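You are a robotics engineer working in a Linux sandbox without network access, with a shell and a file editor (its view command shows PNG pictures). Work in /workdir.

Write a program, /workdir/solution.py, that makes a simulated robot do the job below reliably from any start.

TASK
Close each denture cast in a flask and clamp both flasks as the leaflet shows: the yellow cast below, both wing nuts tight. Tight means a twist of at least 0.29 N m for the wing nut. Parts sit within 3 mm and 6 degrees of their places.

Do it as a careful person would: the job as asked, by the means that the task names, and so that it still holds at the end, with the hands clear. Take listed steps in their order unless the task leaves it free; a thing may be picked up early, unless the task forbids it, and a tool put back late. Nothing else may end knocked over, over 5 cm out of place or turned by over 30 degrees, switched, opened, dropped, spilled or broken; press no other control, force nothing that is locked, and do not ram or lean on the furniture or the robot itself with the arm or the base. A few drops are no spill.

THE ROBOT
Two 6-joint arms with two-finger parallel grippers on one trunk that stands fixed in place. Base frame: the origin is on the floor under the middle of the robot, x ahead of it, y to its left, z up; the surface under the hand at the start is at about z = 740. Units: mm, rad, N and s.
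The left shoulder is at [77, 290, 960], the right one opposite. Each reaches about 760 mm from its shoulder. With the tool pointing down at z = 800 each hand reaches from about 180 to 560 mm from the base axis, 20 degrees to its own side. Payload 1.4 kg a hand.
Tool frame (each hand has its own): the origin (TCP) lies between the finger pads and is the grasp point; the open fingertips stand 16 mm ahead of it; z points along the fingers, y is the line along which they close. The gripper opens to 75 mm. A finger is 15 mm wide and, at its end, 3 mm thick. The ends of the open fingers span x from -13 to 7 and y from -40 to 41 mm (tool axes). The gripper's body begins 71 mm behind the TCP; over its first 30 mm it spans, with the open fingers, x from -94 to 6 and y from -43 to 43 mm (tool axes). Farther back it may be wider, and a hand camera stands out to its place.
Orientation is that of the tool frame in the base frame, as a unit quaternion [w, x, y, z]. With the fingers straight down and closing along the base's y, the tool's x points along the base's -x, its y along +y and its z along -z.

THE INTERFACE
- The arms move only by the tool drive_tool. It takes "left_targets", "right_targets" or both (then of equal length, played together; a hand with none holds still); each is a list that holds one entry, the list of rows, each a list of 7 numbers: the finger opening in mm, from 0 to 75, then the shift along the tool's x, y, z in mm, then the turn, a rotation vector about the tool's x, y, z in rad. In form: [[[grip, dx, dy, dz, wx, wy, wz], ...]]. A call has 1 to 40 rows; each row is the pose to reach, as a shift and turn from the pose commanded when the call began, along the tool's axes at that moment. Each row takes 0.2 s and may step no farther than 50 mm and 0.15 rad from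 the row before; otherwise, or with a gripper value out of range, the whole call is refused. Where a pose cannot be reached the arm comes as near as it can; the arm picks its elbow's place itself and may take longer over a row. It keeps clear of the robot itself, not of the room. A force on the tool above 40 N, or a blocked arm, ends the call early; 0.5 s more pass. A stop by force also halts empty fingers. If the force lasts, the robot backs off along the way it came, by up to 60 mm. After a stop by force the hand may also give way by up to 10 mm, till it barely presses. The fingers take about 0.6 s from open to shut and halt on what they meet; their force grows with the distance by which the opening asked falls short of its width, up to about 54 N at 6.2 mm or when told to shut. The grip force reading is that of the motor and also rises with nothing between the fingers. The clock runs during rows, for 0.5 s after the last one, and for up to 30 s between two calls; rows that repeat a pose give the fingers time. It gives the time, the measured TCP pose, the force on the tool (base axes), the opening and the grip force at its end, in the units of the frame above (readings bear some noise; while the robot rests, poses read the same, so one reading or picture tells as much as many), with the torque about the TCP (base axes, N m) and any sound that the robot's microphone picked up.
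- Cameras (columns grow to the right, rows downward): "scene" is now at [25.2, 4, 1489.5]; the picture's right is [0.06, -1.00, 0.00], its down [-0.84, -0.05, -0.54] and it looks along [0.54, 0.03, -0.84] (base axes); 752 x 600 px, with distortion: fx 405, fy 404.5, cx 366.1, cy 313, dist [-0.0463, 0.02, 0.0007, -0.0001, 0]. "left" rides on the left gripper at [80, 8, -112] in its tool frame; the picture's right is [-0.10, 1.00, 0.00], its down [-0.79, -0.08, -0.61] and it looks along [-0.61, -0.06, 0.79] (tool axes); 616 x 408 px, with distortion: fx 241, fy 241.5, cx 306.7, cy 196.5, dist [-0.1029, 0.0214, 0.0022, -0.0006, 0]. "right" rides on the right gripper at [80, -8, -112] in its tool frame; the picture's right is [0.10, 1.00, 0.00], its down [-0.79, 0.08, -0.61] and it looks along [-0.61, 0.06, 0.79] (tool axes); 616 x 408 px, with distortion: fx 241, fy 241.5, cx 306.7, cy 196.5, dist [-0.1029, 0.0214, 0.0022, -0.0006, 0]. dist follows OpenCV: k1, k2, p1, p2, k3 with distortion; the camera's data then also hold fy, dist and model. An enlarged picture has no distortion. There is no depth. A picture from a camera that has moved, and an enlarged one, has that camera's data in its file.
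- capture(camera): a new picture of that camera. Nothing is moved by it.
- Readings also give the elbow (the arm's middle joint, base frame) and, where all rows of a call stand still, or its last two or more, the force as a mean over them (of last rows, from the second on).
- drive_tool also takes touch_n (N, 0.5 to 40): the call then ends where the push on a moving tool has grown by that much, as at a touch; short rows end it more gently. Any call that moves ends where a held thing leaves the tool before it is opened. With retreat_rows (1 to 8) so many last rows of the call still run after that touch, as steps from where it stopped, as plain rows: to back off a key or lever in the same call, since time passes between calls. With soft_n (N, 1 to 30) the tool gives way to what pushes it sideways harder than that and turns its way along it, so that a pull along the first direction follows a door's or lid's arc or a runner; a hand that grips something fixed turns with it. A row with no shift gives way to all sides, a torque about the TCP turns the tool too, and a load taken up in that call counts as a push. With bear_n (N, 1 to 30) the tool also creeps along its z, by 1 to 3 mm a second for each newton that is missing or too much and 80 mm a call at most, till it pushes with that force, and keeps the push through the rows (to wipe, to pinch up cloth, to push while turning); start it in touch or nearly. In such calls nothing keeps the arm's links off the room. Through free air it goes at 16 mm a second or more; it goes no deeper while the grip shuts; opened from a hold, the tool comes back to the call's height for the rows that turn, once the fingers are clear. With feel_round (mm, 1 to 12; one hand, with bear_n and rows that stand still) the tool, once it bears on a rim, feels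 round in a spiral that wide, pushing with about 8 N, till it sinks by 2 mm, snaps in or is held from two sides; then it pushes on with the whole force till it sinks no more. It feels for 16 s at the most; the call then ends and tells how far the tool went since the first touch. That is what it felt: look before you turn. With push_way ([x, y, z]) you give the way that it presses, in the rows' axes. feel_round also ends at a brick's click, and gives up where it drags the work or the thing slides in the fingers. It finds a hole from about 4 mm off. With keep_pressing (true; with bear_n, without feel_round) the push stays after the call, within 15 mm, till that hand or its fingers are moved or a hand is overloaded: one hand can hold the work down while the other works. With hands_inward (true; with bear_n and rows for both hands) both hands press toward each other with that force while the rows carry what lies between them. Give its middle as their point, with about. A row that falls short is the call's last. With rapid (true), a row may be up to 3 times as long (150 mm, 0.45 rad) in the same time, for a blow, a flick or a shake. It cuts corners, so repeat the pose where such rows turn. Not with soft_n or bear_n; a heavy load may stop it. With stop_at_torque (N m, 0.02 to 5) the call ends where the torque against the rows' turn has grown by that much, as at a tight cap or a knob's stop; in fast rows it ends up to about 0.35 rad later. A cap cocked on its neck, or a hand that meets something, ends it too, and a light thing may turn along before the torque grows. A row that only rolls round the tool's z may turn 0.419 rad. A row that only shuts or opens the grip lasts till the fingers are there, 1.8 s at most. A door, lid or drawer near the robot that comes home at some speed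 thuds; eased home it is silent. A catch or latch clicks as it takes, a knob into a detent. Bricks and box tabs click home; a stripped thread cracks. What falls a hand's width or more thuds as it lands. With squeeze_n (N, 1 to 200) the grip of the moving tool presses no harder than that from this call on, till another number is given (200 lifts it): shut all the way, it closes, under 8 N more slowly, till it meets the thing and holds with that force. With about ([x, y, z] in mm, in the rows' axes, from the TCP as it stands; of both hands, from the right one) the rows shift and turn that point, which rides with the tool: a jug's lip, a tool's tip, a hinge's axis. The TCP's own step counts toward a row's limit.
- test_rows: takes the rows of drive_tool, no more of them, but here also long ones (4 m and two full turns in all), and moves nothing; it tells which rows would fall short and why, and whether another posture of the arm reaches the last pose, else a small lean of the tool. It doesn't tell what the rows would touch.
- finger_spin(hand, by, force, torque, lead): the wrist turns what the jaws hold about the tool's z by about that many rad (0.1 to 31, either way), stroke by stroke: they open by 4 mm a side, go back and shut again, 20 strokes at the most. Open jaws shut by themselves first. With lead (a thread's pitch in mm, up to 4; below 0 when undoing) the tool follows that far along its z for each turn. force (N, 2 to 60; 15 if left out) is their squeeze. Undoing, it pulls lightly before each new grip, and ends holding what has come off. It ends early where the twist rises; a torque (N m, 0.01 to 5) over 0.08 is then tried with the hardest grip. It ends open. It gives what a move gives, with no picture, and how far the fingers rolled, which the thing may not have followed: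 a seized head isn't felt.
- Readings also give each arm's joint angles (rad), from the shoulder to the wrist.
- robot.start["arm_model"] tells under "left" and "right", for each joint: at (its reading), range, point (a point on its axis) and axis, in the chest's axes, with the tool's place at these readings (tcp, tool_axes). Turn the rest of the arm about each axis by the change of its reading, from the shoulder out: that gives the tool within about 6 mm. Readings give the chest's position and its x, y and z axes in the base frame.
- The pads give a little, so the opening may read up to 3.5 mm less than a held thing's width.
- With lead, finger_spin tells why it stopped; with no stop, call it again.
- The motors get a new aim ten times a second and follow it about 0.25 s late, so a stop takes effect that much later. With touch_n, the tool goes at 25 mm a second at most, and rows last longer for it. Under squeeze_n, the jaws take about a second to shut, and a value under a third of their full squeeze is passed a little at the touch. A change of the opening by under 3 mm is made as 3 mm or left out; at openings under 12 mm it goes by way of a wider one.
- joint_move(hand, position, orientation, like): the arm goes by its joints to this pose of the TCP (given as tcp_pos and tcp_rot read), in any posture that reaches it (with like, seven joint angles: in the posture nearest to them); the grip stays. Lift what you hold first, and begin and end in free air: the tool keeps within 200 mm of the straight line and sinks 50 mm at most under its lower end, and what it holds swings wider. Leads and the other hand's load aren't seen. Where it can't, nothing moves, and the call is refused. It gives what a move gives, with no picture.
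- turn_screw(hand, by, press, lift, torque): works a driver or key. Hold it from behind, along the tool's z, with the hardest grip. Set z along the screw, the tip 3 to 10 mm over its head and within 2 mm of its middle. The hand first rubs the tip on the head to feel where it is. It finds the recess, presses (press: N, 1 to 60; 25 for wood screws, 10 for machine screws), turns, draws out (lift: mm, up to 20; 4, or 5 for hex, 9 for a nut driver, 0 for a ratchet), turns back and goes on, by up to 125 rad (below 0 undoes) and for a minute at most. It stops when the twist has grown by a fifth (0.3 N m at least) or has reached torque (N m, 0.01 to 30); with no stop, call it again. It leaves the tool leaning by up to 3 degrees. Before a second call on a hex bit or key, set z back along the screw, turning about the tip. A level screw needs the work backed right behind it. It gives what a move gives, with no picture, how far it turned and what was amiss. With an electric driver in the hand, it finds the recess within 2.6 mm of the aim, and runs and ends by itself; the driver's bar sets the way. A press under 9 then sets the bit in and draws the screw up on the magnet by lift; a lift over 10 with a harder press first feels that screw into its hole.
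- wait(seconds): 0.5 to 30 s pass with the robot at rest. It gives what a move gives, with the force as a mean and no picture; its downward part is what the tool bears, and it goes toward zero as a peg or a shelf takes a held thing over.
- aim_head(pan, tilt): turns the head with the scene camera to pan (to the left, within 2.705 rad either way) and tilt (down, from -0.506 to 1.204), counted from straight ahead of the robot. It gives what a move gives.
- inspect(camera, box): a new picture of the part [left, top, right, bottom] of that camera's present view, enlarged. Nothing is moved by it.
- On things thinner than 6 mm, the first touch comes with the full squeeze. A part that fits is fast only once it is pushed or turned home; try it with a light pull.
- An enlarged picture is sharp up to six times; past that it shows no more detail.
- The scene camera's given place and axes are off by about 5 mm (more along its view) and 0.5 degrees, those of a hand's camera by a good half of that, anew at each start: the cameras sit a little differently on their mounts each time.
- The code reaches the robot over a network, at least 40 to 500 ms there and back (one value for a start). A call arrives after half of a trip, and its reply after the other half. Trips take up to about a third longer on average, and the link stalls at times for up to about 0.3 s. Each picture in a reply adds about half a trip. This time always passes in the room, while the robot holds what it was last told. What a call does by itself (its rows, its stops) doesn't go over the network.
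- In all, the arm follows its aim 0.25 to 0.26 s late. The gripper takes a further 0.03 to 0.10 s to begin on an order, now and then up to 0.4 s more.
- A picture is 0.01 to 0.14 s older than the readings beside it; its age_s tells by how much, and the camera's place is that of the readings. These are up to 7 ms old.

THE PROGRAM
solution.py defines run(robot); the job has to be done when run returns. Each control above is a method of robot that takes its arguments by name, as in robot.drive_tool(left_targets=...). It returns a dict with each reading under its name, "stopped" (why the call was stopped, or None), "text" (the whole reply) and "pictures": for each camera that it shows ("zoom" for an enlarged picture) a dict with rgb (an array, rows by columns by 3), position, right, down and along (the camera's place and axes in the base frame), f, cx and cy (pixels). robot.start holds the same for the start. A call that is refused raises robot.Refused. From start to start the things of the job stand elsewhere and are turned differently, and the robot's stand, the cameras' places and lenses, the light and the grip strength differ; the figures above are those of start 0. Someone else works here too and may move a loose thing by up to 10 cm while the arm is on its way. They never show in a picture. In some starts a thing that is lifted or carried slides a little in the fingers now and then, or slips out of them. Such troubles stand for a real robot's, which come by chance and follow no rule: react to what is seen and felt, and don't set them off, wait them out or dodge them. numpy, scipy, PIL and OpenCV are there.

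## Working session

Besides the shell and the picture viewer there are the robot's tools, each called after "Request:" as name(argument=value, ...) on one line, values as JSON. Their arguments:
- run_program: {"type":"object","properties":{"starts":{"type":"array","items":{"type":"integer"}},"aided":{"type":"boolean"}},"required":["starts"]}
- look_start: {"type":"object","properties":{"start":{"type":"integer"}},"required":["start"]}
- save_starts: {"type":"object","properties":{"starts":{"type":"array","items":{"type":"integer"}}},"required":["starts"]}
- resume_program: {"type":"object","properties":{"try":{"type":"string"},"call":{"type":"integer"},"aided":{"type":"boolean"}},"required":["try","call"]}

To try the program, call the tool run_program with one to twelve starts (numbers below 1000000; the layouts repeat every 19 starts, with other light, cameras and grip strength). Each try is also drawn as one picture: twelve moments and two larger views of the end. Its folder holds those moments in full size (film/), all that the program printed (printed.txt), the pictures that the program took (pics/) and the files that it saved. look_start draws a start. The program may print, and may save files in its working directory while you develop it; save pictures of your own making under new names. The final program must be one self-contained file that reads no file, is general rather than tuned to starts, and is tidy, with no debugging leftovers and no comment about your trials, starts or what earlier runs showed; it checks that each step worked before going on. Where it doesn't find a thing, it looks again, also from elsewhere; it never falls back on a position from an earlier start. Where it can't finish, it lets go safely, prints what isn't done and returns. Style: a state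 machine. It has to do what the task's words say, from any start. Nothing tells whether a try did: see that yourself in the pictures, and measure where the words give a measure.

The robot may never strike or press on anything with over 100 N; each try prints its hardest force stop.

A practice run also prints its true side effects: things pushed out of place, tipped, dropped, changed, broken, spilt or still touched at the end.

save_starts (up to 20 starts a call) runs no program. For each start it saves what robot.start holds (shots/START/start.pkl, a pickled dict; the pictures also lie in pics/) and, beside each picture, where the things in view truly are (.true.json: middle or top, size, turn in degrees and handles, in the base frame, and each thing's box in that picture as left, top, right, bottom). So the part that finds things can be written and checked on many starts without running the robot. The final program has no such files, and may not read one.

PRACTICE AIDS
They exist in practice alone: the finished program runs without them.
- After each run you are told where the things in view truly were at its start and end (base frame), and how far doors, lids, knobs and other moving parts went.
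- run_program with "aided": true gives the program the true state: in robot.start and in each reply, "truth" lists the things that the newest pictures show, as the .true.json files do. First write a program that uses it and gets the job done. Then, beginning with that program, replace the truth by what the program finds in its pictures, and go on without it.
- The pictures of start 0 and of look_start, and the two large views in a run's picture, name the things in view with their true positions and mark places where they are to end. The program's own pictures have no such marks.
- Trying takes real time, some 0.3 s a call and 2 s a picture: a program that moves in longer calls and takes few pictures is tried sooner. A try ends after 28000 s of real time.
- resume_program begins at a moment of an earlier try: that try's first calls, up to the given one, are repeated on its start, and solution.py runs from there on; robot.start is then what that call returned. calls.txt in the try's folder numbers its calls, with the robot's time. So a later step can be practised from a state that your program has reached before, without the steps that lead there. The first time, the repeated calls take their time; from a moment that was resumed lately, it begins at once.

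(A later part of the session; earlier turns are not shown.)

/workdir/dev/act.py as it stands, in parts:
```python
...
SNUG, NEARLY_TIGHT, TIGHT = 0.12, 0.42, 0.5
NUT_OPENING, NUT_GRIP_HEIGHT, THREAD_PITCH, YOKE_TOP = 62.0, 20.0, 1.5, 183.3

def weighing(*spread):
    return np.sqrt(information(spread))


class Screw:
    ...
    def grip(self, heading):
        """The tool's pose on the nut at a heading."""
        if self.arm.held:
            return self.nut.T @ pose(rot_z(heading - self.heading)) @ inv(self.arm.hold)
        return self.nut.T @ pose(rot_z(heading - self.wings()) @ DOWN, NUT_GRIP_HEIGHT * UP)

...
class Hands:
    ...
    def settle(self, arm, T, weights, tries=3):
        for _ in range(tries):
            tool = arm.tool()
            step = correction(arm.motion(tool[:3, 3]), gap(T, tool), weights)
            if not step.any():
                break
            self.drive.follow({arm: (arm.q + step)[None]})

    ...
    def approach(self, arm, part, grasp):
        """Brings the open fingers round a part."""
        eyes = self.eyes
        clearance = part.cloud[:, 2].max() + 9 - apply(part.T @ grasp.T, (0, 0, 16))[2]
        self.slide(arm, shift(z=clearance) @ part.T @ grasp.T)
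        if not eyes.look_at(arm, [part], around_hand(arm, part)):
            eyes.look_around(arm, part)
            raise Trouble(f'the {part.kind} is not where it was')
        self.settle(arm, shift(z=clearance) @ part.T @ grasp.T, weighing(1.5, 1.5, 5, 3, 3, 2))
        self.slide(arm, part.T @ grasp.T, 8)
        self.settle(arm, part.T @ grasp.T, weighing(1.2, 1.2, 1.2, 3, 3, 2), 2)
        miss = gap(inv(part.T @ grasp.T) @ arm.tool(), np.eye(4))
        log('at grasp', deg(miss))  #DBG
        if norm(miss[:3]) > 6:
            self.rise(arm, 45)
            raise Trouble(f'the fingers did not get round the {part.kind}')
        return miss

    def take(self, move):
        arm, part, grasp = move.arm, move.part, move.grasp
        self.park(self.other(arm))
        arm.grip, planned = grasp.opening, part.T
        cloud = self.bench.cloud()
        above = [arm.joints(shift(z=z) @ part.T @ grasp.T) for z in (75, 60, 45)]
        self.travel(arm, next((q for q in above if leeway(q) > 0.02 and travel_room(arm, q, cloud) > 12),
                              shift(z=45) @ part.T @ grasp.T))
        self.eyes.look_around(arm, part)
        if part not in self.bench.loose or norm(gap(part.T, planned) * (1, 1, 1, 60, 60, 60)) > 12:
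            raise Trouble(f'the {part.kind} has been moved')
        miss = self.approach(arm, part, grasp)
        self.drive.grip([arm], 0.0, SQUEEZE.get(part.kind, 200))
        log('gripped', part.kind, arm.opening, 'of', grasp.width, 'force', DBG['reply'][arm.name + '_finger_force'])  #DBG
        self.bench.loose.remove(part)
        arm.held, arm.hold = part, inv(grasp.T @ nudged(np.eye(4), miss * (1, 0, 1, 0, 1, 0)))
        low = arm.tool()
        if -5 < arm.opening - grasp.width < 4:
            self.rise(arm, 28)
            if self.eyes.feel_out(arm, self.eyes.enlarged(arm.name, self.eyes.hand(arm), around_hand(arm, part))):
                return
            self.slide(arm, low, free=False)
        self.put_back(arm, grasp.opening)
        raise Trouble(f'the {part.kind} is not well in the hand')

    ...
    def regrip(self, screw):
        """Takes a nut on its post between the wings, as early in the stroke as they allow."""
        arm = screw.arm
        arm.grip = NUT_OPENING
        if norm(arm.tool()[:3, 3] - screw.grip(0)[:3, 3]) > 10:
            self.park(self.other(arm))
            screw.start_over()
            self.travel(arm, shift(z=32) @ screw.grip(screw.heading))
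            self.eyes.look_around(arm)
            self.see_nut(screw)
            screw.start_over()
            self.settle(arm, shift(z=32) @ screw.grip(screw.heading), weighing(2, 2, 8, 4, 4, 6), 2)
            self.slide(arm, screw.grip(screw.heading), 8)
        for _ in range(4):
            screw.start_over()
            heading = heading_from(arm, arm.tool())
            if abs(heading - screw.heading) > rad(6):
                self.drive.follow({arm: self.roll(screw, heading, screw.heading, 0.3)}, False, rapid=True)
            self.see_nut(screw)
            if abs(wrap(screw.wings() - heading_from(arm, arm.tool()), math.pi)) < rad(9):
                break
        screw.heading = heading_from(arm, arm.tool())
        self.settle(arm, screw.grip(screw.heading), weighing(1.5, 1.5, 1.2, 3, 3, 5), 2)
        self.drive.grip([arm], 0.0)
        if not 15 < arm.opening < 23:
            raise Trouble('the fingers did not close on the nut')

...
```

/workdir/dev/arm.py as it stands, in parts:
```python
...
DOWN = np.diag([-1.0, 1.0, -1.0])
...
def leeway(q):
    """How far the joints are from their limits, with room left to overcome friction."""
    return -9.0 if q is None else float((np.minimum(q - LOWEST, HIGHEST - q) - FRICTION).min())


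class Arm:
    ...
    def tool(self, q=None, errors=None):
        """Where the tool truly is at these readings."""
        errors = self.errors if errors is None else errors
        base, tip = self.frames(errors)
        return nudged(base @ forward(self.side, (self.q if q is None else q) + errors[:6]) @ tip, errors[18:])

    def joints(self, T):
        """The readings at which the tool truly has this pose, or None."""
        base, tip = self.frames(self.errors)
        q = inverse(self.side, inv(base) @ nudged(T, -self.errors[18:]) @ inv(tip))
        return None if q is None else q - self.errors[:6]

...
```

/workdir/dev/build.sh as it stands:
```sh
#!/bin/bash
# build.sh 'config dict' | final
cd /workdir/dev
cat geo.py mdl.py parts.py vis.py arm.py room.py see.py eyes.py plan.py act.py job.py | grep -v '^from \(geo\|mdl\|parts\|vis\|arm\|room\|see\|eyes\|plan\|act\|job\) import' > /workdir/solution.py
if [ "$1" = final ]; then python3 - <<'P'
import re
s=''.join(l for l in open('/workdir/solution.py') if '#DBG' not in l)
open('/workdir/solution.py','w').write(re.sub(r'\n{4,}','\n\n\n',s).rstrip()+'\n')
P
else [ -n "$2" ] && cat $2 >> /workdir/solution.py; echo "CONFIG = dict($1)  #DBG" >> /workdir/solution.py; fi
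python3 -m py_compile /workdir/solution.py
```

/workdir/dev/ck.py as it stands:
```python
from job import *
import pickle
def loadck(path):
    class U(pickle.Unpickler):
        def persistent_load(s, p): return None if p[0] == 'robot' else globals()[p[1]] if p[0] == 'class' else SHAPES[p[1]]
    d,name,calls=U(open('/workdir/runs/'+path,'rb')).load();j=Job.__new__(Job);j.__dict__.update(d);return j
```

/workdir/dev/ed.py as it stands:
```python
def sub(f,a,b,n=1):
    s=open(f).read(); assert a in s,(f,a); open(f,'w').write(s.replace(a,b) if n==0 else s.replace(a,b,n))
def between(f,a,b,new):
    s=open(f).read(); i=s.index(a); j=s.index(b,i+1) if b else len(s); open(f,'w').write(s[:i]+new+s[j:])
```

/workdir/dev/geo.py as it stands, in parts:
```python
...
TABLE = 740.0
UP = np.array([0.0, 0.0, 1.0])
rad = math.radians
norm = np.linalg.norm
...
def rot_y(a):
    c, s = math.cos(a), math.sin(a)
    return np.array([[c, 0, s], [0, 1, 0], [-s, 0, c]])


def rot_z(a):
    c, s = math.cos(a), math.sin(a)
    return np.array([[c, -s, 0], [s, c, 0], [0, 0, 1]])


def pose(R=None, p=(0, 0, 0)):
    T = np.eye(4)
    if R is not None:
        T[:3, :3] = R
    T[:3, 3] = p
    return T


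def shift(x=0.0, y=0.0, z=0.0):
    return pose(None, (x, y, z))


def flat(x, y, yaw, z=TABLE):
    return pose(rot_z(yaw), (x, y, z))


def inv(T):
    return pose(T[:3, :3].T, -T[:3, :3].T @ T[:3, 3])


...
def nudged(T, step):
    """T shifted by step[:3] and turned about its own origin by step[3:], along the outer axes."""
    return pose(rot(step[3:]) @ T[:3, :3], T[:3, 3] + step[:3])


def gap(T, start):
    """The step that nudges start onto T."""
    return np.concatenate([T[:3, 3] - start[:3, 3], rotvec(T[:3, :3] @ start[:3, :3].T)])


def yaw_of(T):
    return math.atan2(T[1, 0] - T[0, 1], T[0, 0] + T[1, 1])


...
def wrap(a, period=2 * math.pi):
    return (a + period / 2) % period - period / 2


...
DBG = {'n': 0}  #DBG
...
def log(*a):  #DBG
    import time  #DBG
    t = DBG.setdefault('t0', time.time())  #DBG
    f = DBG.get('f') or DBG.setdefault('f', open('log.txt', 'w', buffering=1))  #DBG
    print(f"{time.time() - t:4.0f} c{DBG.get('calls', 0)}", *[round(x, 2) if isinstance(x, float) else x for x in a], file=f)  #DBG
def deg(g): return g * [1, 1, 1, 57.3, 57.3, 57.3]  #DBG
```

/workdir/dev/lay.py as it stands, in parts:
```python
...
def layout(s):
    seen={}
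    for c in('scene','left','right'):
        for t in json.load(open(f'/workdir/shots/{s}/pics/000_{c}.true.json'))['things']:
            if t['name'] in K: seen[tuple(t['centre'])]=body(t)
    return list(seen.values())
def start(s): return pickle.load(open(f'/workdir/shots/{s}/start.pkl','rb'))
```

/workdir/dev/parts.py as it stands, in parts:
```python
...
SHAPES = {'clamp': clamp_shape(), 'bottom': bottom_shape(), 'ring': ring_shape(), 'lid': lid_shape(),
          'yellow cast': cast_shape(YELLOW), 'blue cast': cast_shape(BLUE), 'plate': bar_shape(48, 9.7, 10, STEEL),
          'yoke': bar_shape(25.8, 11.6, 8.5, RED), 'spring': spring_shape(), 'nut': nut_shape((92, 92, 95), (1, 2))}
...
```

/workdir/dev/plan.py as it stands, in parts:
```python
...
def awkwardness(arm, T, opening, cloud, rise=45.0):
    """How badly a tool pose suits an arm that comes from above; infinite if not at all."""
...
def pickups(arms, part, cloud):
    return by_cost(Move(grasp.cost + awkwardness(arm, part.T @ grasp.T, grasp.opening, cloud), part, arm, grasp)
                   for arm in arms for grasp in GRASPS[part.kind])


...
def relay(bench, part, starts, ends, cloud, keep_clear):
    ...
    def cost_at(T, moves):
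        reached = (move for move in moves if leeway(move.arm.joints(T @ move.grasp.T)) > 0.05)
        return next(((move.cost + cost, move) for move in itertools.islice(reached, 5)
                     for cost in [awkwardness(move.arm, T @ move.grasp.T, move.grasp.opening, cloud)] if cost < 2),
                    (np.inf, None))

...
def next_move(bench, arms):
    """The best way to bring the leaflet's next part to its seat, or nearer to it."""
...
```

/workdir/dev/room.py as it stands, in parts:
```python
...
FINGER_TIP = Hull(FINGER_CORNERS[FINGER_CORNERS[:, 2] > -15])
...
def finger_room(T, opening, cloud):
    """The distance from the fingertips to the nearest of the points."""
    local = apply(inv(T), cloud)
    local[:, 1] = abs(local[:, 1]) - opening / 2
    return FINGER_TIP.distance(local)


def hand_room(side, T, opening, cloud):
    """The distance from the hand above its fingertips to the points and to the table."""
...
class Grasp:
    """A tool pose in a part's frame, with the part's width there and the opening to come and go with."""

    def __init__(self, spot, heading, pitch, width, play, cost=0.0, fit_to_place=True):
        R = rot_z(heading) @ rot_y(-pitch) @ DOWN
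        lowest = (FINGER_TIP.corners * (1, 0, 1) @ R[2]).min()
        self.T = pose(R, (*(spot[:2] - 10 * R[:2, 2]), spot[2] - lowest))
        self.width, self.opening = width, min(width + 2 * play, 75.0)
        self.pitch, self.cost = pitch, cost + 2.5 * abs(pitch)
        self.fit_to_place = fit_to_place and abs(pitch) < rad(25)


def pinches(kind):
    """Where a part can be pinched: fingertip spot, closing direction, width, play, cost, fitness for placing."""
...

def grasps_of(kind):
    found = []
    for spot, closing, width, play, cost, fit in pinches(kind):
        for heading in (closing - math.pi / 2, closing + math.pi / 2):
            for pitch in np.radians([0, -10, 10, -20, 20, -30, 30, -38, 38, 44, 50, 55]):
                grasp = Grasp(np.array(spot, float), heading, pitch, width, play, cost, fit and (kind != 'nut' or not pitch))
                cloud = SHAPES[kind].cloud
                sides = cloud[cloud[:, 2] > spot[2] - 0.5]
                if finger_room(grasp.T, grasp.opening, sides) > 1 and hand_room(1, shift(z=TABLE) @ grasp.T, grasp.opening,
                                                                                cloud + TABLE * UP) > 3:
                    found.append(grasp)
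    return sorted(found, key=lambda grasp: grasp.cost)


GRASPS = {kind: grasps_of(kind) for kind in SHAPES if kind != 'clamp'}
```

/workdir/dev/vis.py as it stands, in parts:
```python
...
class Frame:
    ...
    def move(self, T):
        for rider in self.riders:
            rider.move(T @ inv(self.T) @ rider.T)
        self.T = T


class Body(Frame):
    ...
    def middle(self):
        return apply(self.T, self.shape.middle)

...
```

```bash
cd /workdir/dev; export OMP_NUM_THREADS=1; cat lay.py; tail -n +21 t17.py; cat > t27.py <<'E'
from lay import *
R={}
for s in range(19):
    for b in layout(s):
        side=min((1,-1),key=lambda k:norm(b.middle[:2]-(60,300*k)));d=b.middle[:2]-(60,300*side)
        R.setdefault(b.kind,[]).append((round(norm(d)),s,round(math.degrees(wrap(yaw_of(b.T)-math.atan2(d[1],d[0]))))))
for k,v in R.items(): print(k,sorted(v)[::-1][:7])
E
python3 t27.py
```

```text
from room import *
import pickle,json
K={'flask clamp':'clamp','flask bottom':'bottom','flask ring':'ring','flask lid':'lid','pressure plate':'plate','red yoke':'yoke','green spring':'spring','wing nut':'nut','yellow denture cast':'yellow cast','blue denture cast':'blue cast'}
def body(t):
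    k=K[t['name']];return Body(k,flat(*t['centre'][:2],rad(t['yaw']))@shift(*-SHAPES[k].middle[:2]))
def layout(s):
    seen={}
    for c in('scene','left','right'):
        for t in json.load(open(f'/workdir/shots/{s}/pics/000_{c}.true.json'))['things']:
            if t['name'] in K: seen[tuple(t['centre'])]=body(t)
    return list(seen.values())
def start(s): return pickle.load(open(f'/workdir/shots/{s}/start.pkl','rb'))
    up=STEPS[len(b.clamp.riders)][2]+15 if m.to_seat else 45
    s+=trav(a,shift(z=up)@m.goal@m.grasp.T,b)
    m.part.move(m.goal);(b.clamp.riders if m.to_seat else b.loose).append(m.part);a.held=None;a.grip=a.opening=m.grasp.width+9
    return f"{m.part.kind[:3]}{'' if m.to_seat else '~'}{a.name[0].upper()}{m.cost:.1f}p{math.degrees(m.grasp.pitch):.0f}"+('['+s+']' if 'X' in s else '')
for s in map(int,sys.argv[1:]):
    t=time.time();F,fr,ob,st=C[s];b=Bench();b.add([Body(k,T) for k,T in F]);b.free,b.tall=fr,ob
    arms=[Arm(n,st) for n in('left','right')]
    for a in arms: a.q=PARKED[a.side]
    out=[]
    for it in range(9):
        d=plan_drag(b,arms)
        if not d: out.append('NODRAG');break
        if not d.blockers: break
        m=clearing_move(b,arms,d)
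        if not m: out.append('NOCLEAR '+str([p.kind for p in d.blockers]));break
        out.append(do(m,b,arms))
    if d:
        b.clamp.move(d.goal);out.append(f'| {d.goal[0,3]:.0f},{d.goal[1,3]:.0f},{math.degrees(yaw_of(d.goal)):.0f} r{post_reach(d.goal):.0f} |')
        for it in range(22):
            if len(b.clamp.riders)==14: break
            m=next_move(b,arms)
            if not m:
                k=STEPS[len(b.clamp.riders)][0];p=[p for p in b.loose if p.kind==k][0];r=plan_rake(b,arms,p)
                if r: out.append(f'RAKE{r.arm.name[0]} p{math.degrees(r.pitch):.0f} l{r.length:.0f} a{r.way@p.T[:3,0]:.2f}');p.move(shift(*-r.length*r.way)@p.T);continue
                k=STEPS[len(b.clamp.riders)][0];out.append('NONE:'+k);p=[p for p in b.loose if p.kind==k][0];b.loose.remove(p);p.move(seats(b)[0]);b.clamp.riders.append(p);continue
            out.append(do(m,b,arms))
    print(s,f'{time.time()-t:.0f}s',' '.join(out),flush=True)
clamp [(537, 0, -83), (535, 13, -33), (524, 7, -100), (522, 9, 74), (518, 8, -124), (504, 10, -119), (502, 12, -50)]
bottom [(591, 1, 50), (575, 13, -89), (547, 11, -169), (535, 12, -86), (532, 4, -127), (525, 10, -177), (518, 5, -43)]
yellow cast [(455, 6, 52), (447, 16, -102), (430, 2, -15), (418, 9, -27), (412, 18, 133), (384, 13, 63), (373, 12, 142)]
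ring [(658, 12, 141), (626, 17, -91), (620, 15, -127), (613, 5, -12), (573, 16, -105), (547, 2, -82), (522, 10, -139)]
lid [(612, 12, -123), (577, 13, 41), (521, 0, 110), (466, 3, -85), (461, 8, 79), (460, 10, 95), (450, 1, 58)]
blue cast [(548, 15, 28), (546, 10, -31), (543, 8, -5), (496, 4, 131), (492, 14, 41), (481, 7, -173), (462, 13, 3)]
plate [(418, 10, 137), (414, 13, -142), (391, 0, -125), (389, 6, -34), (386, 9, 51), (385, 11, -41), (384, 12, 144)]
yoke [(635, 10, -67), (623, 13, -173), (616, 15, -77), (603, 14, -113), (591, 17, -123), (585, 5, -108), (584, 2, 62)]
spring [(688, 5, 76), (634, 0, -97), (629, 8, 77), (617, 11, -138), (611, 0, 171), (608, 14, -115), (591, 6, -77)]
nut [(696, 13, 6), (684, 7, 110), (678, 7, 56), (673, 14, 97), (642, 6, 1), (641, 15, -84), (625, 11, 73)]
```

```bash
cd /workdir/dev; export OMP_NUM_THREADS=1
python3 - <<'E'
from ed import *
sub('room.py',"""    \"\"\"A tool pose in a part's frame, with the part's width there and the opening to come and go with.\"\"\"

    def __init__(self, spot, heading, pitch, width, play, cost=0.0, fit_to_place=True):
        R = rot_z(heading) @ rot_y(-pitch) @ DOWN
        lowest = (FINGER_TIP.corners * (1, 0, 1) @ R[2]).min()
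        self.T = pose(R, (*(spot[:2] - 10 * R[:2, 2]), spot[2] - lowest))
""","""    \"\"\"A tool pose in a part's frame, with the part's width there and the opening to come and go with.

    The closing fingers may turn the part; closed is the tool's pose after that.
    \"\"\"

    def __init__(self, spot, heading, pitch, width, play, cost=0.0, fit_to_place=True, turn=0.0):
        R = rot_z(heading) @ rot_y(-pitch) @ DOWN
        lowest = (FINGER_TIP.corners * (1, 0, 1) @ R[2]).min()
        self.T = pose(R, (*(spot[:2] - 10 * R[:2, 2]), spot[2] - lowest))
        self.closed = pose(rot_z(-turn)) @ self.T
""")
between('room.py','def grasps_of','GRASPS =','''def all_grasps(kind):
    for spot, closing, width, play, cost, fit in pinches(kind):
        for heading in (closing - math.pi / 2, closing + math.pi / 2):
            for pitch in np.radians([0, -10, 10, -20, 20, -30, 30, -38, 38, 44, 50, 55, 58]):
                yield Grasp(np.array(spot, float), heading, pitch, width, play, cost, fit and (kind != 'nut' or not pitch))
    if kind == 'nut':
        for heading, askew, (pitch, z) in itertools.product((0, math.pi), np.radians([17, -17, 35, -35, 52, -52]),
                                                            ((rad(44), 3), (rad(50), 3), (rad(54), 6))):
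            turn = askew - np.clip(askew, -rad(18), rad(18))
            yield Grasp(np.array([0.0, 0, z]), heading + askew, pitch, 20, 10 + 15 * abs(turn), 1.5 + 2 * abs(turn), False, turn)


def grasps_of(kind):
    cloud = SHAPES[kind].cloud
    fitting = [grasp for grasp in all_grasps(kind)
               if finger_room(grasp.T, grasp.opening, cloud[cloud[:, 2] > grasp.depth - 0.5]) > 1
               and hand_room(1, shift(z=TABLE) @ grasp.T, grasp.opening, cloud + TABLE * UP) > 3]
    return sorted(fitting, key=lambda grasp: grasp.cost)


''')
sub('room.py',"        self.closed = pose(rot_z(-turn)) @ self.T\n","        self.closed, self.depth = pose(rot_z(-turn)) @ self.T, spot[2]\n")
sub('plan.py',"leeway(move.arm.joints(T @ move.grasp.T)) > 0.05","leeway(move.arm.joints(T @ move.grasp.closed)) > 0.05")
sub('plan.py',"awkwardness(move.arm, T @ move.grasp.T,","awkwardness(move.arm, T @ move.grasp.closed,")
sub('plan.py',"        reached = (move for","        within_reach = (move for"); sub('plan.py',"islice(reached, 5)","islice(within_reach, 5)")
sub('act.py',"inv(grasp.T @ nudged(np.eye(4), miss","inv(grasp.closed @ nudged(np.eye(4), miss")
sub('act.py',"62.0, 20.0, 1.5","62.0, 21.0, 1.5")
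sub('act.py',"""        self.settle(arm, screw.grip(screw.heading), weighing(1.5, 1.5, 1.2, 3, 3, 5), 2)
        self.drive.grip([arm], 0.0)
""","""        self.settle(arm, screw.grip(screw.heading), weighing(1.8, 1.8, 1.5, 3, 3, 5), 5)
        self.drive.grip([arm], 0.0)
        log('regrip', arm.opening, deg(gap(arm.tool(), screw.grip(screw.heading))))  #DBG
""")
sub('act.py',"weighing(1.2, 1.2, 1.2, 3, 3, 2), 2)","weighing(1.2, 1.2, 1.2, 3, 3, 2), 3)")
E
cat > t26.py <<'E'
from ck import *
j=loadck('025_start7/ck669_choose.pkl');b=j.bench;p=b.loose[0];arm=j.arms[0]
print({k:len(v) for k,v in GRASPS.items()})
T0=p.T
for R in (670,680,690,700):
  out=[]
  for yaw in range(0,180,10):
    p.T=flat(60+R,290,rad(yaw));m=pickups(j.arms,p,b.cloud(p))
    out.append(f'{math.degrees(m[0].grasp.pitch):.0f}w{m[0].grasp.width:.0f}' if m else '-')
  print(R,' '.join(out))
p.T=T0;m=next_move(b,j.arms);print(m.cost,m.grasp.pitch,m.grasp.opening,m.goal[:3,3])
E
python3 t26.py
```

```text
{'bottom': 270, 'ring': 235, 'lid': 51, 'yellow cast': 48, 'blue cast': 48, 'plate': 152, 'yoke': 152, 'spring': 600, 'nut': 130}
670 50w20 50w20 50w4 50w20 50w20 50w20 55w47 55w47 50w47 50w47 50w47 55w47 50w20 50w20 50w20 50w4 50w4 50w20
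680 50w4 50w4 50w4 55w4 - - - 55w47 55w47 55w47 55w47 55w47 - - - 55w4 50w4 50w4
690 50w4 50w4 55w4 - - - - - 55w47 55w47 55w47 - - - - - 55w4 50w4
700 55w4 55w4 - - - - - - - - - - - - - - 55w4 55w4
10.437976553224976 0.8726646259971648 57.80235837034216 [ 450.0 -140.0  740.0]
```

```bash
cd /workdir/dev; export OMP_NUM_THREADS=1
sed -i 's/(rad(54), 6)/(rad(52), 5), (rad(54), 7.6)/' room.py; python3 t26.py; python3 - <<'E'
from lay import *
print(start(7)['arm_model']['left'] if 0 else [ (j.get('range')) for j in start(7)['arm_model']['left']['joints']] if 'joints' in start(7)['arm_model']['left'] else start(7)['arm_model']['left'])
for g in GRASPS['nut']:
    if g.pitch>.85: print(round(math.degrees(g.pitch)),g.width,g.depth,round(hand_room(1,shift(z=TABLE)@g.T,g.opening,SHAPES['nut'].cloud+TABLE*UP),1),end=' | ')
E
```

```text
{'bottom': 270, 'ring': 235, 'lid': 51, 'yellow cast': 48, 'blue cast': 48, 'plate': 152, 'yoke': 152, 'spring': 600, 'nut': 142}
670 50w20 50w20 50w4 50w20 50w20 50w20 55w47 55w47 50w47 50w47 50w47 55w47 50w20 50w20 50w20 50w4 50w4 50w20
680 50w4 50w4 50w4 55w4 52w20 52w20 52w20 55w47 55w47 55w47 55w47 55w47 52w20 52w20 52w20 55w4 50w4 50w4
690 50w4 50w4 55w4 54w20 - 54w20 - - 55w47 55w47 55w47 - - 54w20 54w20 - 55w4 50w4
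700 55w4 55w4 - - - - - - - - - - - - - - 55w4 55w4
10.437976553224976 0.8726646259971648 57.80235837034216 [ 450.0 -140.0  740.0]
{'at': [-0.58311, 0.1042, 0.0, 1.78547, 1.27549, 1.58616, -0.56985], 'range': [[-2.58309, 3.01942], [-1.53589, 2.05949], [0.0, 0.0], [0.03491, 3.05433], [-1.53589, 1.53589], [0.03491, 3.10669], [-2.05949, 2.05949]], 'point': [[60.0, 300.0, -40.9], [76.7, 311.0, 0.0], [76.7, 311.0, 0.0], [99.6, 326.1, 262.6], [309.5, 464.6, 242.7], [341.0, 485.4, 167.8], [307.1, 463.6, 133.5]], 'axis': [[0.0, 0.0, -1.0], [-0.5507, 0.8347, 0.0], [0.0, 0.0, 0.0], [-0.5507, 0.8347, 0.0], [-0.5507, 0.8347, 0.0], [0.8345, 0.5505, -0.0235], [0.0281, 0.0001, 0.9996]], 'slides': [False, False, False, False, False, False, False], 'tcp': [259.4, 463.1, 3.8], 'tool_axes': [[-0.9995, -0.0131, 0.028], [-0.0131, 0.9999, 0.0003], [-0.0281, -0.0001, -0.9996]]}
50 20 3.0 13.4 | 50 20 3.0 13.4 | 50 4 11.0 14.6 | 50 4 11.0 21.2 | 50 4 11.0 21.2 | 50 4 11.0 13.5 | 55 4 11.0 8.1 | 55 4 11.0 8.1 | 55 4 11.0 8.1 | 55 4 11.0 8.1 | 50 47.4 13.0 23.4 | 50 47.4 13.0 23.4 | 55 47.4 13.0 10.1 | 55 47.4 13.0 10.1 | 50 20 3.0 13.4 | 50 20 3.0 13.4 | 50 20 3.0 13.4 | 50 20 3.0 13.4 | 52 20 5.0 10.6 | 52 20 5.0 10.6 | 52 20 5.0 10.6 | 52 20 5.0 10.6 | 54 20 7.6 7.6 | 54 20 7.6 7.6 | 54 20 7.6 7.6 | 54 20 7.6 7.6 | 50 20 3.0 13.4 | 50 20 3.0 12.8 | 50 20 3.0 12.3 | 50 20 3.0 12.8 | 52 20 5.0 10.6 | 52 20 5.0 10.6 | 52 20 5.0 10.6 | 52 20 5.0 10.6 | 54 20 7.6 7.6 | 54 20 7.6 7.6 | 54 20 7.6 7.6 | 54 20 7.6 7.6 | 50 20 3.0 13.2 | 50 20 3.0 12.8 | 50 20 3.0 12.8 | 50 20 3.0 12.8 | 52 20 5.0 10.6 | 52 20 5.0 10.6 | 52 20 5.0 10.6 | 52 20 5.0 10.6 | 54 20 7.6 7.6 | 54 20 7.6 7.6 | 54 20 7.6 7.6 | 54 20 7.6 7.6 | 
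```

```bash
cd /workdir/runs; for d in 013_* 014_*; do stat -c '%n %y' $d/solution.py $d/calls.txt $d/log.pkl | awk '{printf "%s %s  ", $1, substr($3,1,8)}'; echo; done | head -12; cd ../dev; ./build.sh "cap=100"
```

```text
013_start19/solution.py 10:50:42  013_start19/calls.txt 00:00:00  013_start19/log.pkl 10:50:51  
013_start20/solution.py 10:51:14  013_start20/calls.txt 00:00:00  013_start20/log.pkl 10:51:22  
013_start21/solution.py 10:50:58  013_start21/calls.txt 00:00:00  013_start21/log.pkl 10:51:07  
013_start22/solution.py 10:50:43  013_start22/calls.txt 00:00:00  013_start22/log.pkl 10:50:52  
013_start23/solution.py 10:50:43  013_start23/calls.txt 00:00:00  013_start23/log.pkl 10:50:52  
013_start24/solution.py 10:51:00  013_start24/calls.txt 00:00:00  013_start24/log.pkl 10:51:09  
013_start25/solution.py 10:51:16  013_start25/calls.txt 00:00:00  013_start25/log.pkl 10:51:27  
013_start26/solution.py 10:51:01  013_start26/calls.txt 00:00:00  013_start26/log.pkl 10:51:11  
013_start27/solution.py 10:51:00  013_start27/calls.txt 00:00:00  013_start27/log.pkl 10:51:10  
013_start28/solution.py 10:50:44  013_start28/calls.txt 00:00:00  013_start28/log.pkl 10:50:54  
014_start29/solution.py 10:52:10  014_start29/calls.txt 00:00:00  014_start29/log.pkl 10:52:19  
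014_start30/solution.py 10:52:09  014_start30/calls.txt 00:00:00  014_start30/log.pkl 10:52:19  
```

Request:
run_program(starts=[0,1,2,3,4,5], aided=true)

```text
start 0: the program crashed; ended at 81 s after 33 calls; force stops 0; side effects: fl clamp is still touched; picture: runs/026_start0/film.png
truly, at the start (base frame, mm): flask clamp middle [520.0, -22.0, 838.0], turned -52.0 degrees; flask bottom middle [315.0, 178.0, 753.0], turned -91.0 degrees; yellow denture cast middle [320.0, -368.0, 753.0], turned 177.0 degrees; flask ring middle [391.0, 390.0, 756.0], turned -94.0 degrees; flask lid middle [381.0, -210.0, 745.0], turned -53.0 degrees; flask bottom middle [520.0, 171.0, 753.0], turned 175.0 degrees; blue denture cast middle [420.0, -334.0, 753.0], turned 154.0 degrees; flask ring middle [554.0, 322.0, 756.0], turned 8.0 degrees; flask lid middle [578.0, -247.0, 745.0], turned 116.0 degrees; pressure plate middle [319.0, -7.0, 745.0], turned -76.0 degrees; red yoke middle [589.0, -383.0, 746.0], turned -33.0 degrees; green spring middle [653.0, 77.0, 755.0], turned -118.0 degrees; green spring middle [652.0, 147.0, 755.0], turned 157.0 degrees; wing nut middle [537.0, 427.0, 751.0], turned 130.0 degrees
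truly, at the end (base frame, mm): flask clamp middle [352.0, -7.0, 839.0], turned -91.0 degrees; flask bottom middle [315.0, 178.0, 753.0], turned -91.0 degrees; yellow denture cast middle [320.0, -368.0, 753.0], turned 177.0 degrees; flask ring middle [391.0, 390.0, 756.0], turned -94.0 degrees; flask lid middle [381.0, -210.0, 745.0], turned -53.0 degrees; flask bottom middle [520.0, 171.0, 753.0], turned 175.0 degrees; blue denture cast middle [420.0, -334.0, 753.0], turned 154.0 degrees; flask ring middle [554.0, 322.0, 756.0], turned 8.0 degrees; flask lid middle [578.0, -247.0, 745.0], turned 116.0 degrees; pressure plate middle [383.0, 281.0, 745.0], turned -17.0 degrees; red yoke middle [589.0, -383.0, 746.0], turned -33.0 degrees; green spring middle [653.0, 77.0, 755.0], turned -118.0 degrees; green spring middle [652.0, 147.0, 755.0], turned 157.0 degrees; wing nut middle [537.0, 427.0, 751.0], turned 130.0 degrees; wing nut middle [748.0, 287.0, 751.0], turned 156.0 degrees; leaflet middle [802.0, -87.0, 873.0], turned -96.0 degrees
overtime

start 1: the program crashed; ended at 70 s after 32 calls; force stops 0; side effects: none; picture: runs/026_start1/film.png
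truly, at the start (base frame, mm): flask clamp middle [468.0, 33.0, 838.0], turned -97.0 degrees; flask bottom middle [387.0, 243.0, 753.0], turned 5.0 degrees; yellow denture cast middle [320.0, -372.0, 753.0], turned 60.0 degrees; flask ring middle [348.0, 399.0, 756.0], turned 8.0 degrees; flask lid middle [295.0, -189.0, 745.0], turned -33.0 degrees; flask bottom middle [627.0, 468.0, 753.0], turned 67.0 degrees; blue denture cast middle [477.0, -353.0, 753.0], turned 115.0 degrees; flask ring middle [513.0, 285.0, 756.0], turned 12.0 degrees; flask lid middle [479.0, -137.0, 745.0], turned 79.0 degrees; pressure plate middle [310.0, 9.0, 745.0], turned -90.0 degrees; red yoke middle [598.0, -134.0, 746.0], turned -82.0 degrees; green spring middle [578.0, 165.0, 755.0], turned 145.0 degrees; green spring middle [599.0, 106.0, 755.0], turned -172.0 degrees; wing nut middle [498.0, 181.0, 751.0], turned -112.0 degrees; wing nut middle [468.0, 414.0, 751.0], turned 41.0 degrees
truly, at the end (base frame, mm): flask clamp middle [468.0, 33.0, 838.0], turned -97.0 degrees; flask bottom middle [387.0, 243.0, 753.0], turned 5.0 degrees; yellow denture cast middle [320.0, -372.0, 753.0], turned 60.0 degrees; flask ring middle [348.0, 399.0, 756.0], turned 8.0 degrees; flask lid middle [295.0, -189.0, 745.0], turned -33.0 degrees; flask bottom middle [627.0, 468.0, 753.0], turned 67.0 degrees; blue denture cast middle [477.0, -353.0, 753.0], turned 115.0 degrees; flask ring middle [513.0, 285.0, 756.0], turned 12.0 degrees; flask lid middle [479.0, -137.0, 745.0], turned 79.0 degrees; pressure plate middle [424.0, -257.0, 745.0], turned -180.0 degrees; red yoke middle [598.0, -134.0, 746.0], turned -82.0 degrees; green spring middle [578.0, 165.0, 755.0], turned 145.0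 degrees; green spring middle [599.0, 106.0, 755.0], turned -172.0 degrees; wing nut middle [498.0, 181.0, 751.0], turned -112.0 degrees; wing nut middle [468.0, 414.0, 751.0], turned 41.0 degrees; leaflet middle [773.0, 80.0, 873.0], turned -84.0 degrees
overtime

start 2: the program crashed; ended at 66 s after 31 calls; force stops 0; side effects: none; picture: runs/026_start2/film.png
truly, at the start (base frame, mm): flask clamp middle [453.0, -104.0, 838.0], turned -90.0 degrees; flask bottom middle [351.0, 64.0, 753.0], turned 15.0 degrees; yellow denture cast middle [406.0, -556.0, 753.0], turned -51.0 degrees; flask ring middle [349.0, 222.0, 756.0], turned 69.0 degrees; flask lid middle [361.0, -277.0, 745.0], turned 130.0 degrees; flask bottom middle [498.0, 63.0, 753.0], turned 86.0 degrees; blue denture cast middle [430.0, -421.0, 753.0], turned 63.0 degrees; flask ring middle [597.0, 195.0, 756.0], turned -93.0 degrees; flask lid middle [505.0, -311.0, 745.0], turned -10.0 degrees; pressure plate middle [334.0, -102.0, 745.0], turned -80.0 degrees; red yoke middle [609.0, -101.0, 746.0], turned 82.0 degrees; green spring middle [545.0, -160.0, 755.0], turned 73.0 degrees; green spring middle [431.0, 332.0, 755.0], turned -42.0 degrees; wing nut middle [519.0, 327.0, 751.0], turned 55.0 degrees; wing nut middle [594.0, 59.0, 751.0], turned -152.0 degrees
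truly, at the end (base frame, mm): flask clamp middle [453.0, -104.0, 838.0], turned -90.0 degrees; flask bottom middle [351.0, 64.0, 753.0], turned 14.0 degrees; yellow denture cast middle [406.0, -556.0, 753.0], turned -51.0 degrees; flask ring middle [349.0, 222.0, 756.0], turned 69.0 degrees; flask lid middle [361.0, -277.0, 745.0], turned 130.0 degrees; flask bottom middle [498.0, 63.0, 753.0], turned 86.0 degrees; blue denture cast middle [430.0, -421.0, 753.0], turned 63.0 degrees; flask ring middle [597.0, 195.0, 756.0], turned -93.0 degrees; flask lid middle [505.0, -311.0, 745.0], turned -10.0 degrees; pressure plate middle [445.0, 214.0, 745.0], turned -80.0 degrees; red yoke middle [609.0, -101.0, 746.0], turned 82.0 degrees; green spring middle [545.0, -160.0, 755.0], turned 73.0 degrees; wing nut middle [594.0, 59.0, 751.0], turned -152.0 degrees
overtime

start 3: the program crashed; ended at 72 s after 34 calls; force stops 0; side effects: fl bottom1 is still touched; picture: runs/026_start3/film.png
truly, at the start (base frame, mm): flask clamp middle [481.0, -113.0, 838.0], turned -72.0 degrees; flask bottom middle [281.0, 140.0, 753.0], turned 59.0 degrees; yellow denture cast middle [343.0, -356.0, 753.0], turned 83.0 degrees; flask ring middle [540.0, 414.0, 756.0], turned 155.0 degrees; flask lid middle [308.0, -225.0, 745.0], turned -138.0 degrees; flask bottom middle [408.0, 78.0, 753.0], turned -95.0 degrees; blue denture cast middle [433.0, -455.0, 753.0], turned -65.0 degrees; flask ring middle [577.0, 240.0, 756.0], turned -98.0 degrees; flask lid middle [526.0, -289.0, 745.0], turned -84.0 degrees; pressure plate middle [301.0, -36.0, 745.0], turned -82.0 degrees; red yoke middle [575.0, -443.0, 746.0], turned -170.0 degrees; green spring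 middle [388.0, 224.0, 755.0], turned 17.0 degrees; green spring middle [346.0, 248.0, 755.0], turned 6.0 degrees; wing nut middle [545.0, 65.0, 751.0], turned 18.0 degrees; wing nut middle [341.0, 348.0, 751.0], turned -93.0 degrees; leaflet middle [696.0, -134.0, 873.0], turned -93.0 degrees
truly, at the end (base frame, mm): flask clamp middle [481.0, -113.0, 838.0], turned -72.0 degrees; flask bottom middle [281.0, 140.0, 753.0], turned 59.0 degrees; yellow denture cast middle [343.0, -356.0, 753.0], turned 83.0 degrees; flask ring middle [540.0, 414.0, 756.0], turned 155.0 degrees; flask lid middle [308.0, -225.0, 745.0], turned -138.0 degrees; flask bottom middle [420.0, 315.0, 781.0], turned -95.0 degrees; blue denture cast middle [433.0, -455.0, 753.0], turned -65.0 degrees; flask ring middle [577.0, 240.0, 756.0], turned -98.0 degrees; flask lid middle [526.0, -289.0, 745.0], turned -84.0 degrees; pressure plate middle [485.0, 166.0, 745.0], turned -52.0 degrees; red yoke middle [575.0, -443.0, 746.0], turned -170.0 degrees; green spring middle [388.0, 224.0, 755.0], turned 17.0 degrees; green spring middle [346.0, 248.0, 755.0], turned 6.0 degrees; wing nut middle [545.0, 65.0, 751.0], turned 18.0 degrees; wing nut middle [341.0, 348.0, 751.0], turned -93.0 degrees
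overtime

start 4: the program crashed; ended at 63 s after 28 calls; force stops 0; side effects: none; picture: runs/026_start4/film.png
truly, at the start (base frame, mm): flask clamp middle [481.0, -187.0, 838.0], turned 15.0 degrees; flask bottom middle [351.0, 29.0, 753.0], turned -91.0 degrees; yellow denture cast middle [321.0, -511.0, 753.0], turned 9.0 degrees; flask ring middle [323.0, 194.0, 756.0], turned -15.0 degrees; flask lid middle [352.0, -397.0, 745.0], turned -104.0 degrees; flask bottom middle [519.0, 31.0, 753.0], turned -157.0 degrees; blue denture cast middle [506.0, -518.0, 753.0], turned 105.0 degrees; flask ring middle [466.0, 181.0, 756.0], turned -15.0 degrees; flask lid middle [493.0, -363.0, 745.0], turned 173.0 degrees; pressure plate middle [323.0, -199.0, 745.0], turned -76.0 degrees; red yoke middle [611.0, -382.0, 746.0], turned -69.0 degrees; green spring middle [561.0, 216.0, 755.0], turned -80.0 degrees; green spring middle [442.0, -54.0, 755.0], turned -177.0 degrees; wing nut middle [624.0, -35.0, 751.0], turned -118.0 degrees; wing nut middle [618.0, 230.0, 751.0], turned -40.0 degrees
truly, at the end (base frame, mm): flask clamp middle [481.0, -187.0, 838.0], turned 15.0 degrees; flask bottom middle [351.0, 29.0, 753.0], turned -91.0 degrees; yellow denture cast middle [321.0, -511.0, 753.0], turned 9.0 degrees; flask ring middle [323.0, 194.0, 756.0], turned -15.0 degrees; flask lid middle [352.0, -397.0, 745.0], turned -104.0 degrees; flask bottom middle [519.0, 31.0, 753.0], turned -157.0 degrees; blue denture cast middle [506.0, -518.0, 753.0], turned 105.0 degrees; flask ring middle [466.0, 181.0, 756.0], turned -15.0 degrees; flask lid middle [493.0, -363.0, 745.0], turned 173.0 degrees; pressure plate middle [418.0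, -504.0, 745.0], turned 74.0 degrees; red yoke middle [611.0, -382.0, 746.0], turned -69.0 degrees; green spring middle [561.0, 216.0, 755.0], turned -80.0 degrees; green spring middle [442.0, -54.0, 755.0], turned -177.0 degrees; wing nut middle [624.0, -35.0, 751.0], turned -118.0 degrees; wing nut middle [618.0, 230.0, 751.0], turned -40.0 degrees
overtime

start 5: the program crashed; ended at 67 s after 34 calls; force stops 0; side effects: none; picture: runs/026_start5/film.png
truly, at the start (base frame, mm): flask clamp middle [536.0, -149.0, 838.0], turned 3.0 degrees; flask bottom middle [455.0, 353.0, 753.0], turned -87.0 degrees; yellow denture cast middle [353.0, -383.0, 753.0], turned -9.0 degrees; flask ring middle [380.0, 186.0, 756.0], turned 72.0 degrees; flask lid middle [333.0, -255.0, 745.0], turned -115.0 degrees; flask bottom middle [541.0, 108.0, 753.0], turned -65.0 degrees; blue denture cast middle [478.0, -451.0, 753.0], turned -159.0 degrees; flask ring middle [673.0, 288.0, 756.0], turned -13.0 degrees; flask lid middle [489.0, -290.0, 745.0], turned 13.0 degrees; pressure plate middle [324.0, -57.0, 745.0], turned 102.0 degrees; red yoke middle [616.0, -483.0, 746.0], turned -126.0 degrees; green spring middle [721.0, 108.0, 755.0], turned 60.0 degrees; green spring middle [462.0, 1.0, 755.0], turned 11.0 degrees; wing nut middle [488.0, 207.0, 751.0], turned -164.0 degrees; wing nut middle [541.0, -43.0, 751.0], turned 60.0 degrees
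truly, at the end (base frame, mm): flask clamp middle [536.0, -149.0, 838.0], turned 3.0 degrees; flask bottom middle [455.0, 353.0, 753.0], turned -87.0 degrees; yellow denture cast middle [353.0, -383.0, 753.0], turned -9.0 degrees; flask ring middle [380.0, 186.0, 756.0], turned 72.0 degrees; flask lid middle [333.0, -255.0, 745.0], turned -115.0 degrees; flask bottom middle [541.0, 108.0, 753.0], turned -65.0 degrees; blue denture cast middle [478.0, -451.0, 753.0], turned -159.0 degrees; flask ring middle [673.0, 288.0, 756.0], turned -13.0 degrees; flask lid middle [489.0, -290.0, 745.0], turned 13.0 degrees; pressure plate middle [352.0, 334.0, 745.0], turned 133.0 degrees; red yoke middle [616.0, -483.0, 746.0], turned -126.0 degrees; green spring middle [721.0, 108.0, 755.0], turned 60.0 degrees; green spring middle [462.0, 1.0, 755.0], turned 11.0 degrees; wing nut middle [541.0, -43.0, 751.0], turned 60.0 degrees; leaflet middle [771.0, -142.0, 873.0], turned -96.0 degrees
overtime
```

```bash
cd /workdir/runs; for d in 026_*; do stat -c '%n %y' $d/log.txt; tail -n 1 $d/log.txt | cut -c1-100; done
```

```text
026_start0/log.txt 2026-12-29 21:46:56.591745434 +0000
 107 c33 OVERTIME
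026_start1/log.txt 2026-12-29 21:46:29.695744148 +0000
 101 c32 OVERTIME
026_start2/log.txt 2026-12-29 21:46:29.489540434 +0000
 101 c31 OVERTIME
026_start3/log.txt 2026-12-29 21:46:51.723745202 +0000
 100 c34 OVERTIME
026_start4/log.txt 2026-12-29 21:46:29.763744152 +0000
 101 c28 OVERTIME
026_start5/log.txt 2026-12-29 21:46:28.747744103 +0000
 101 c34 OVERTIME
```

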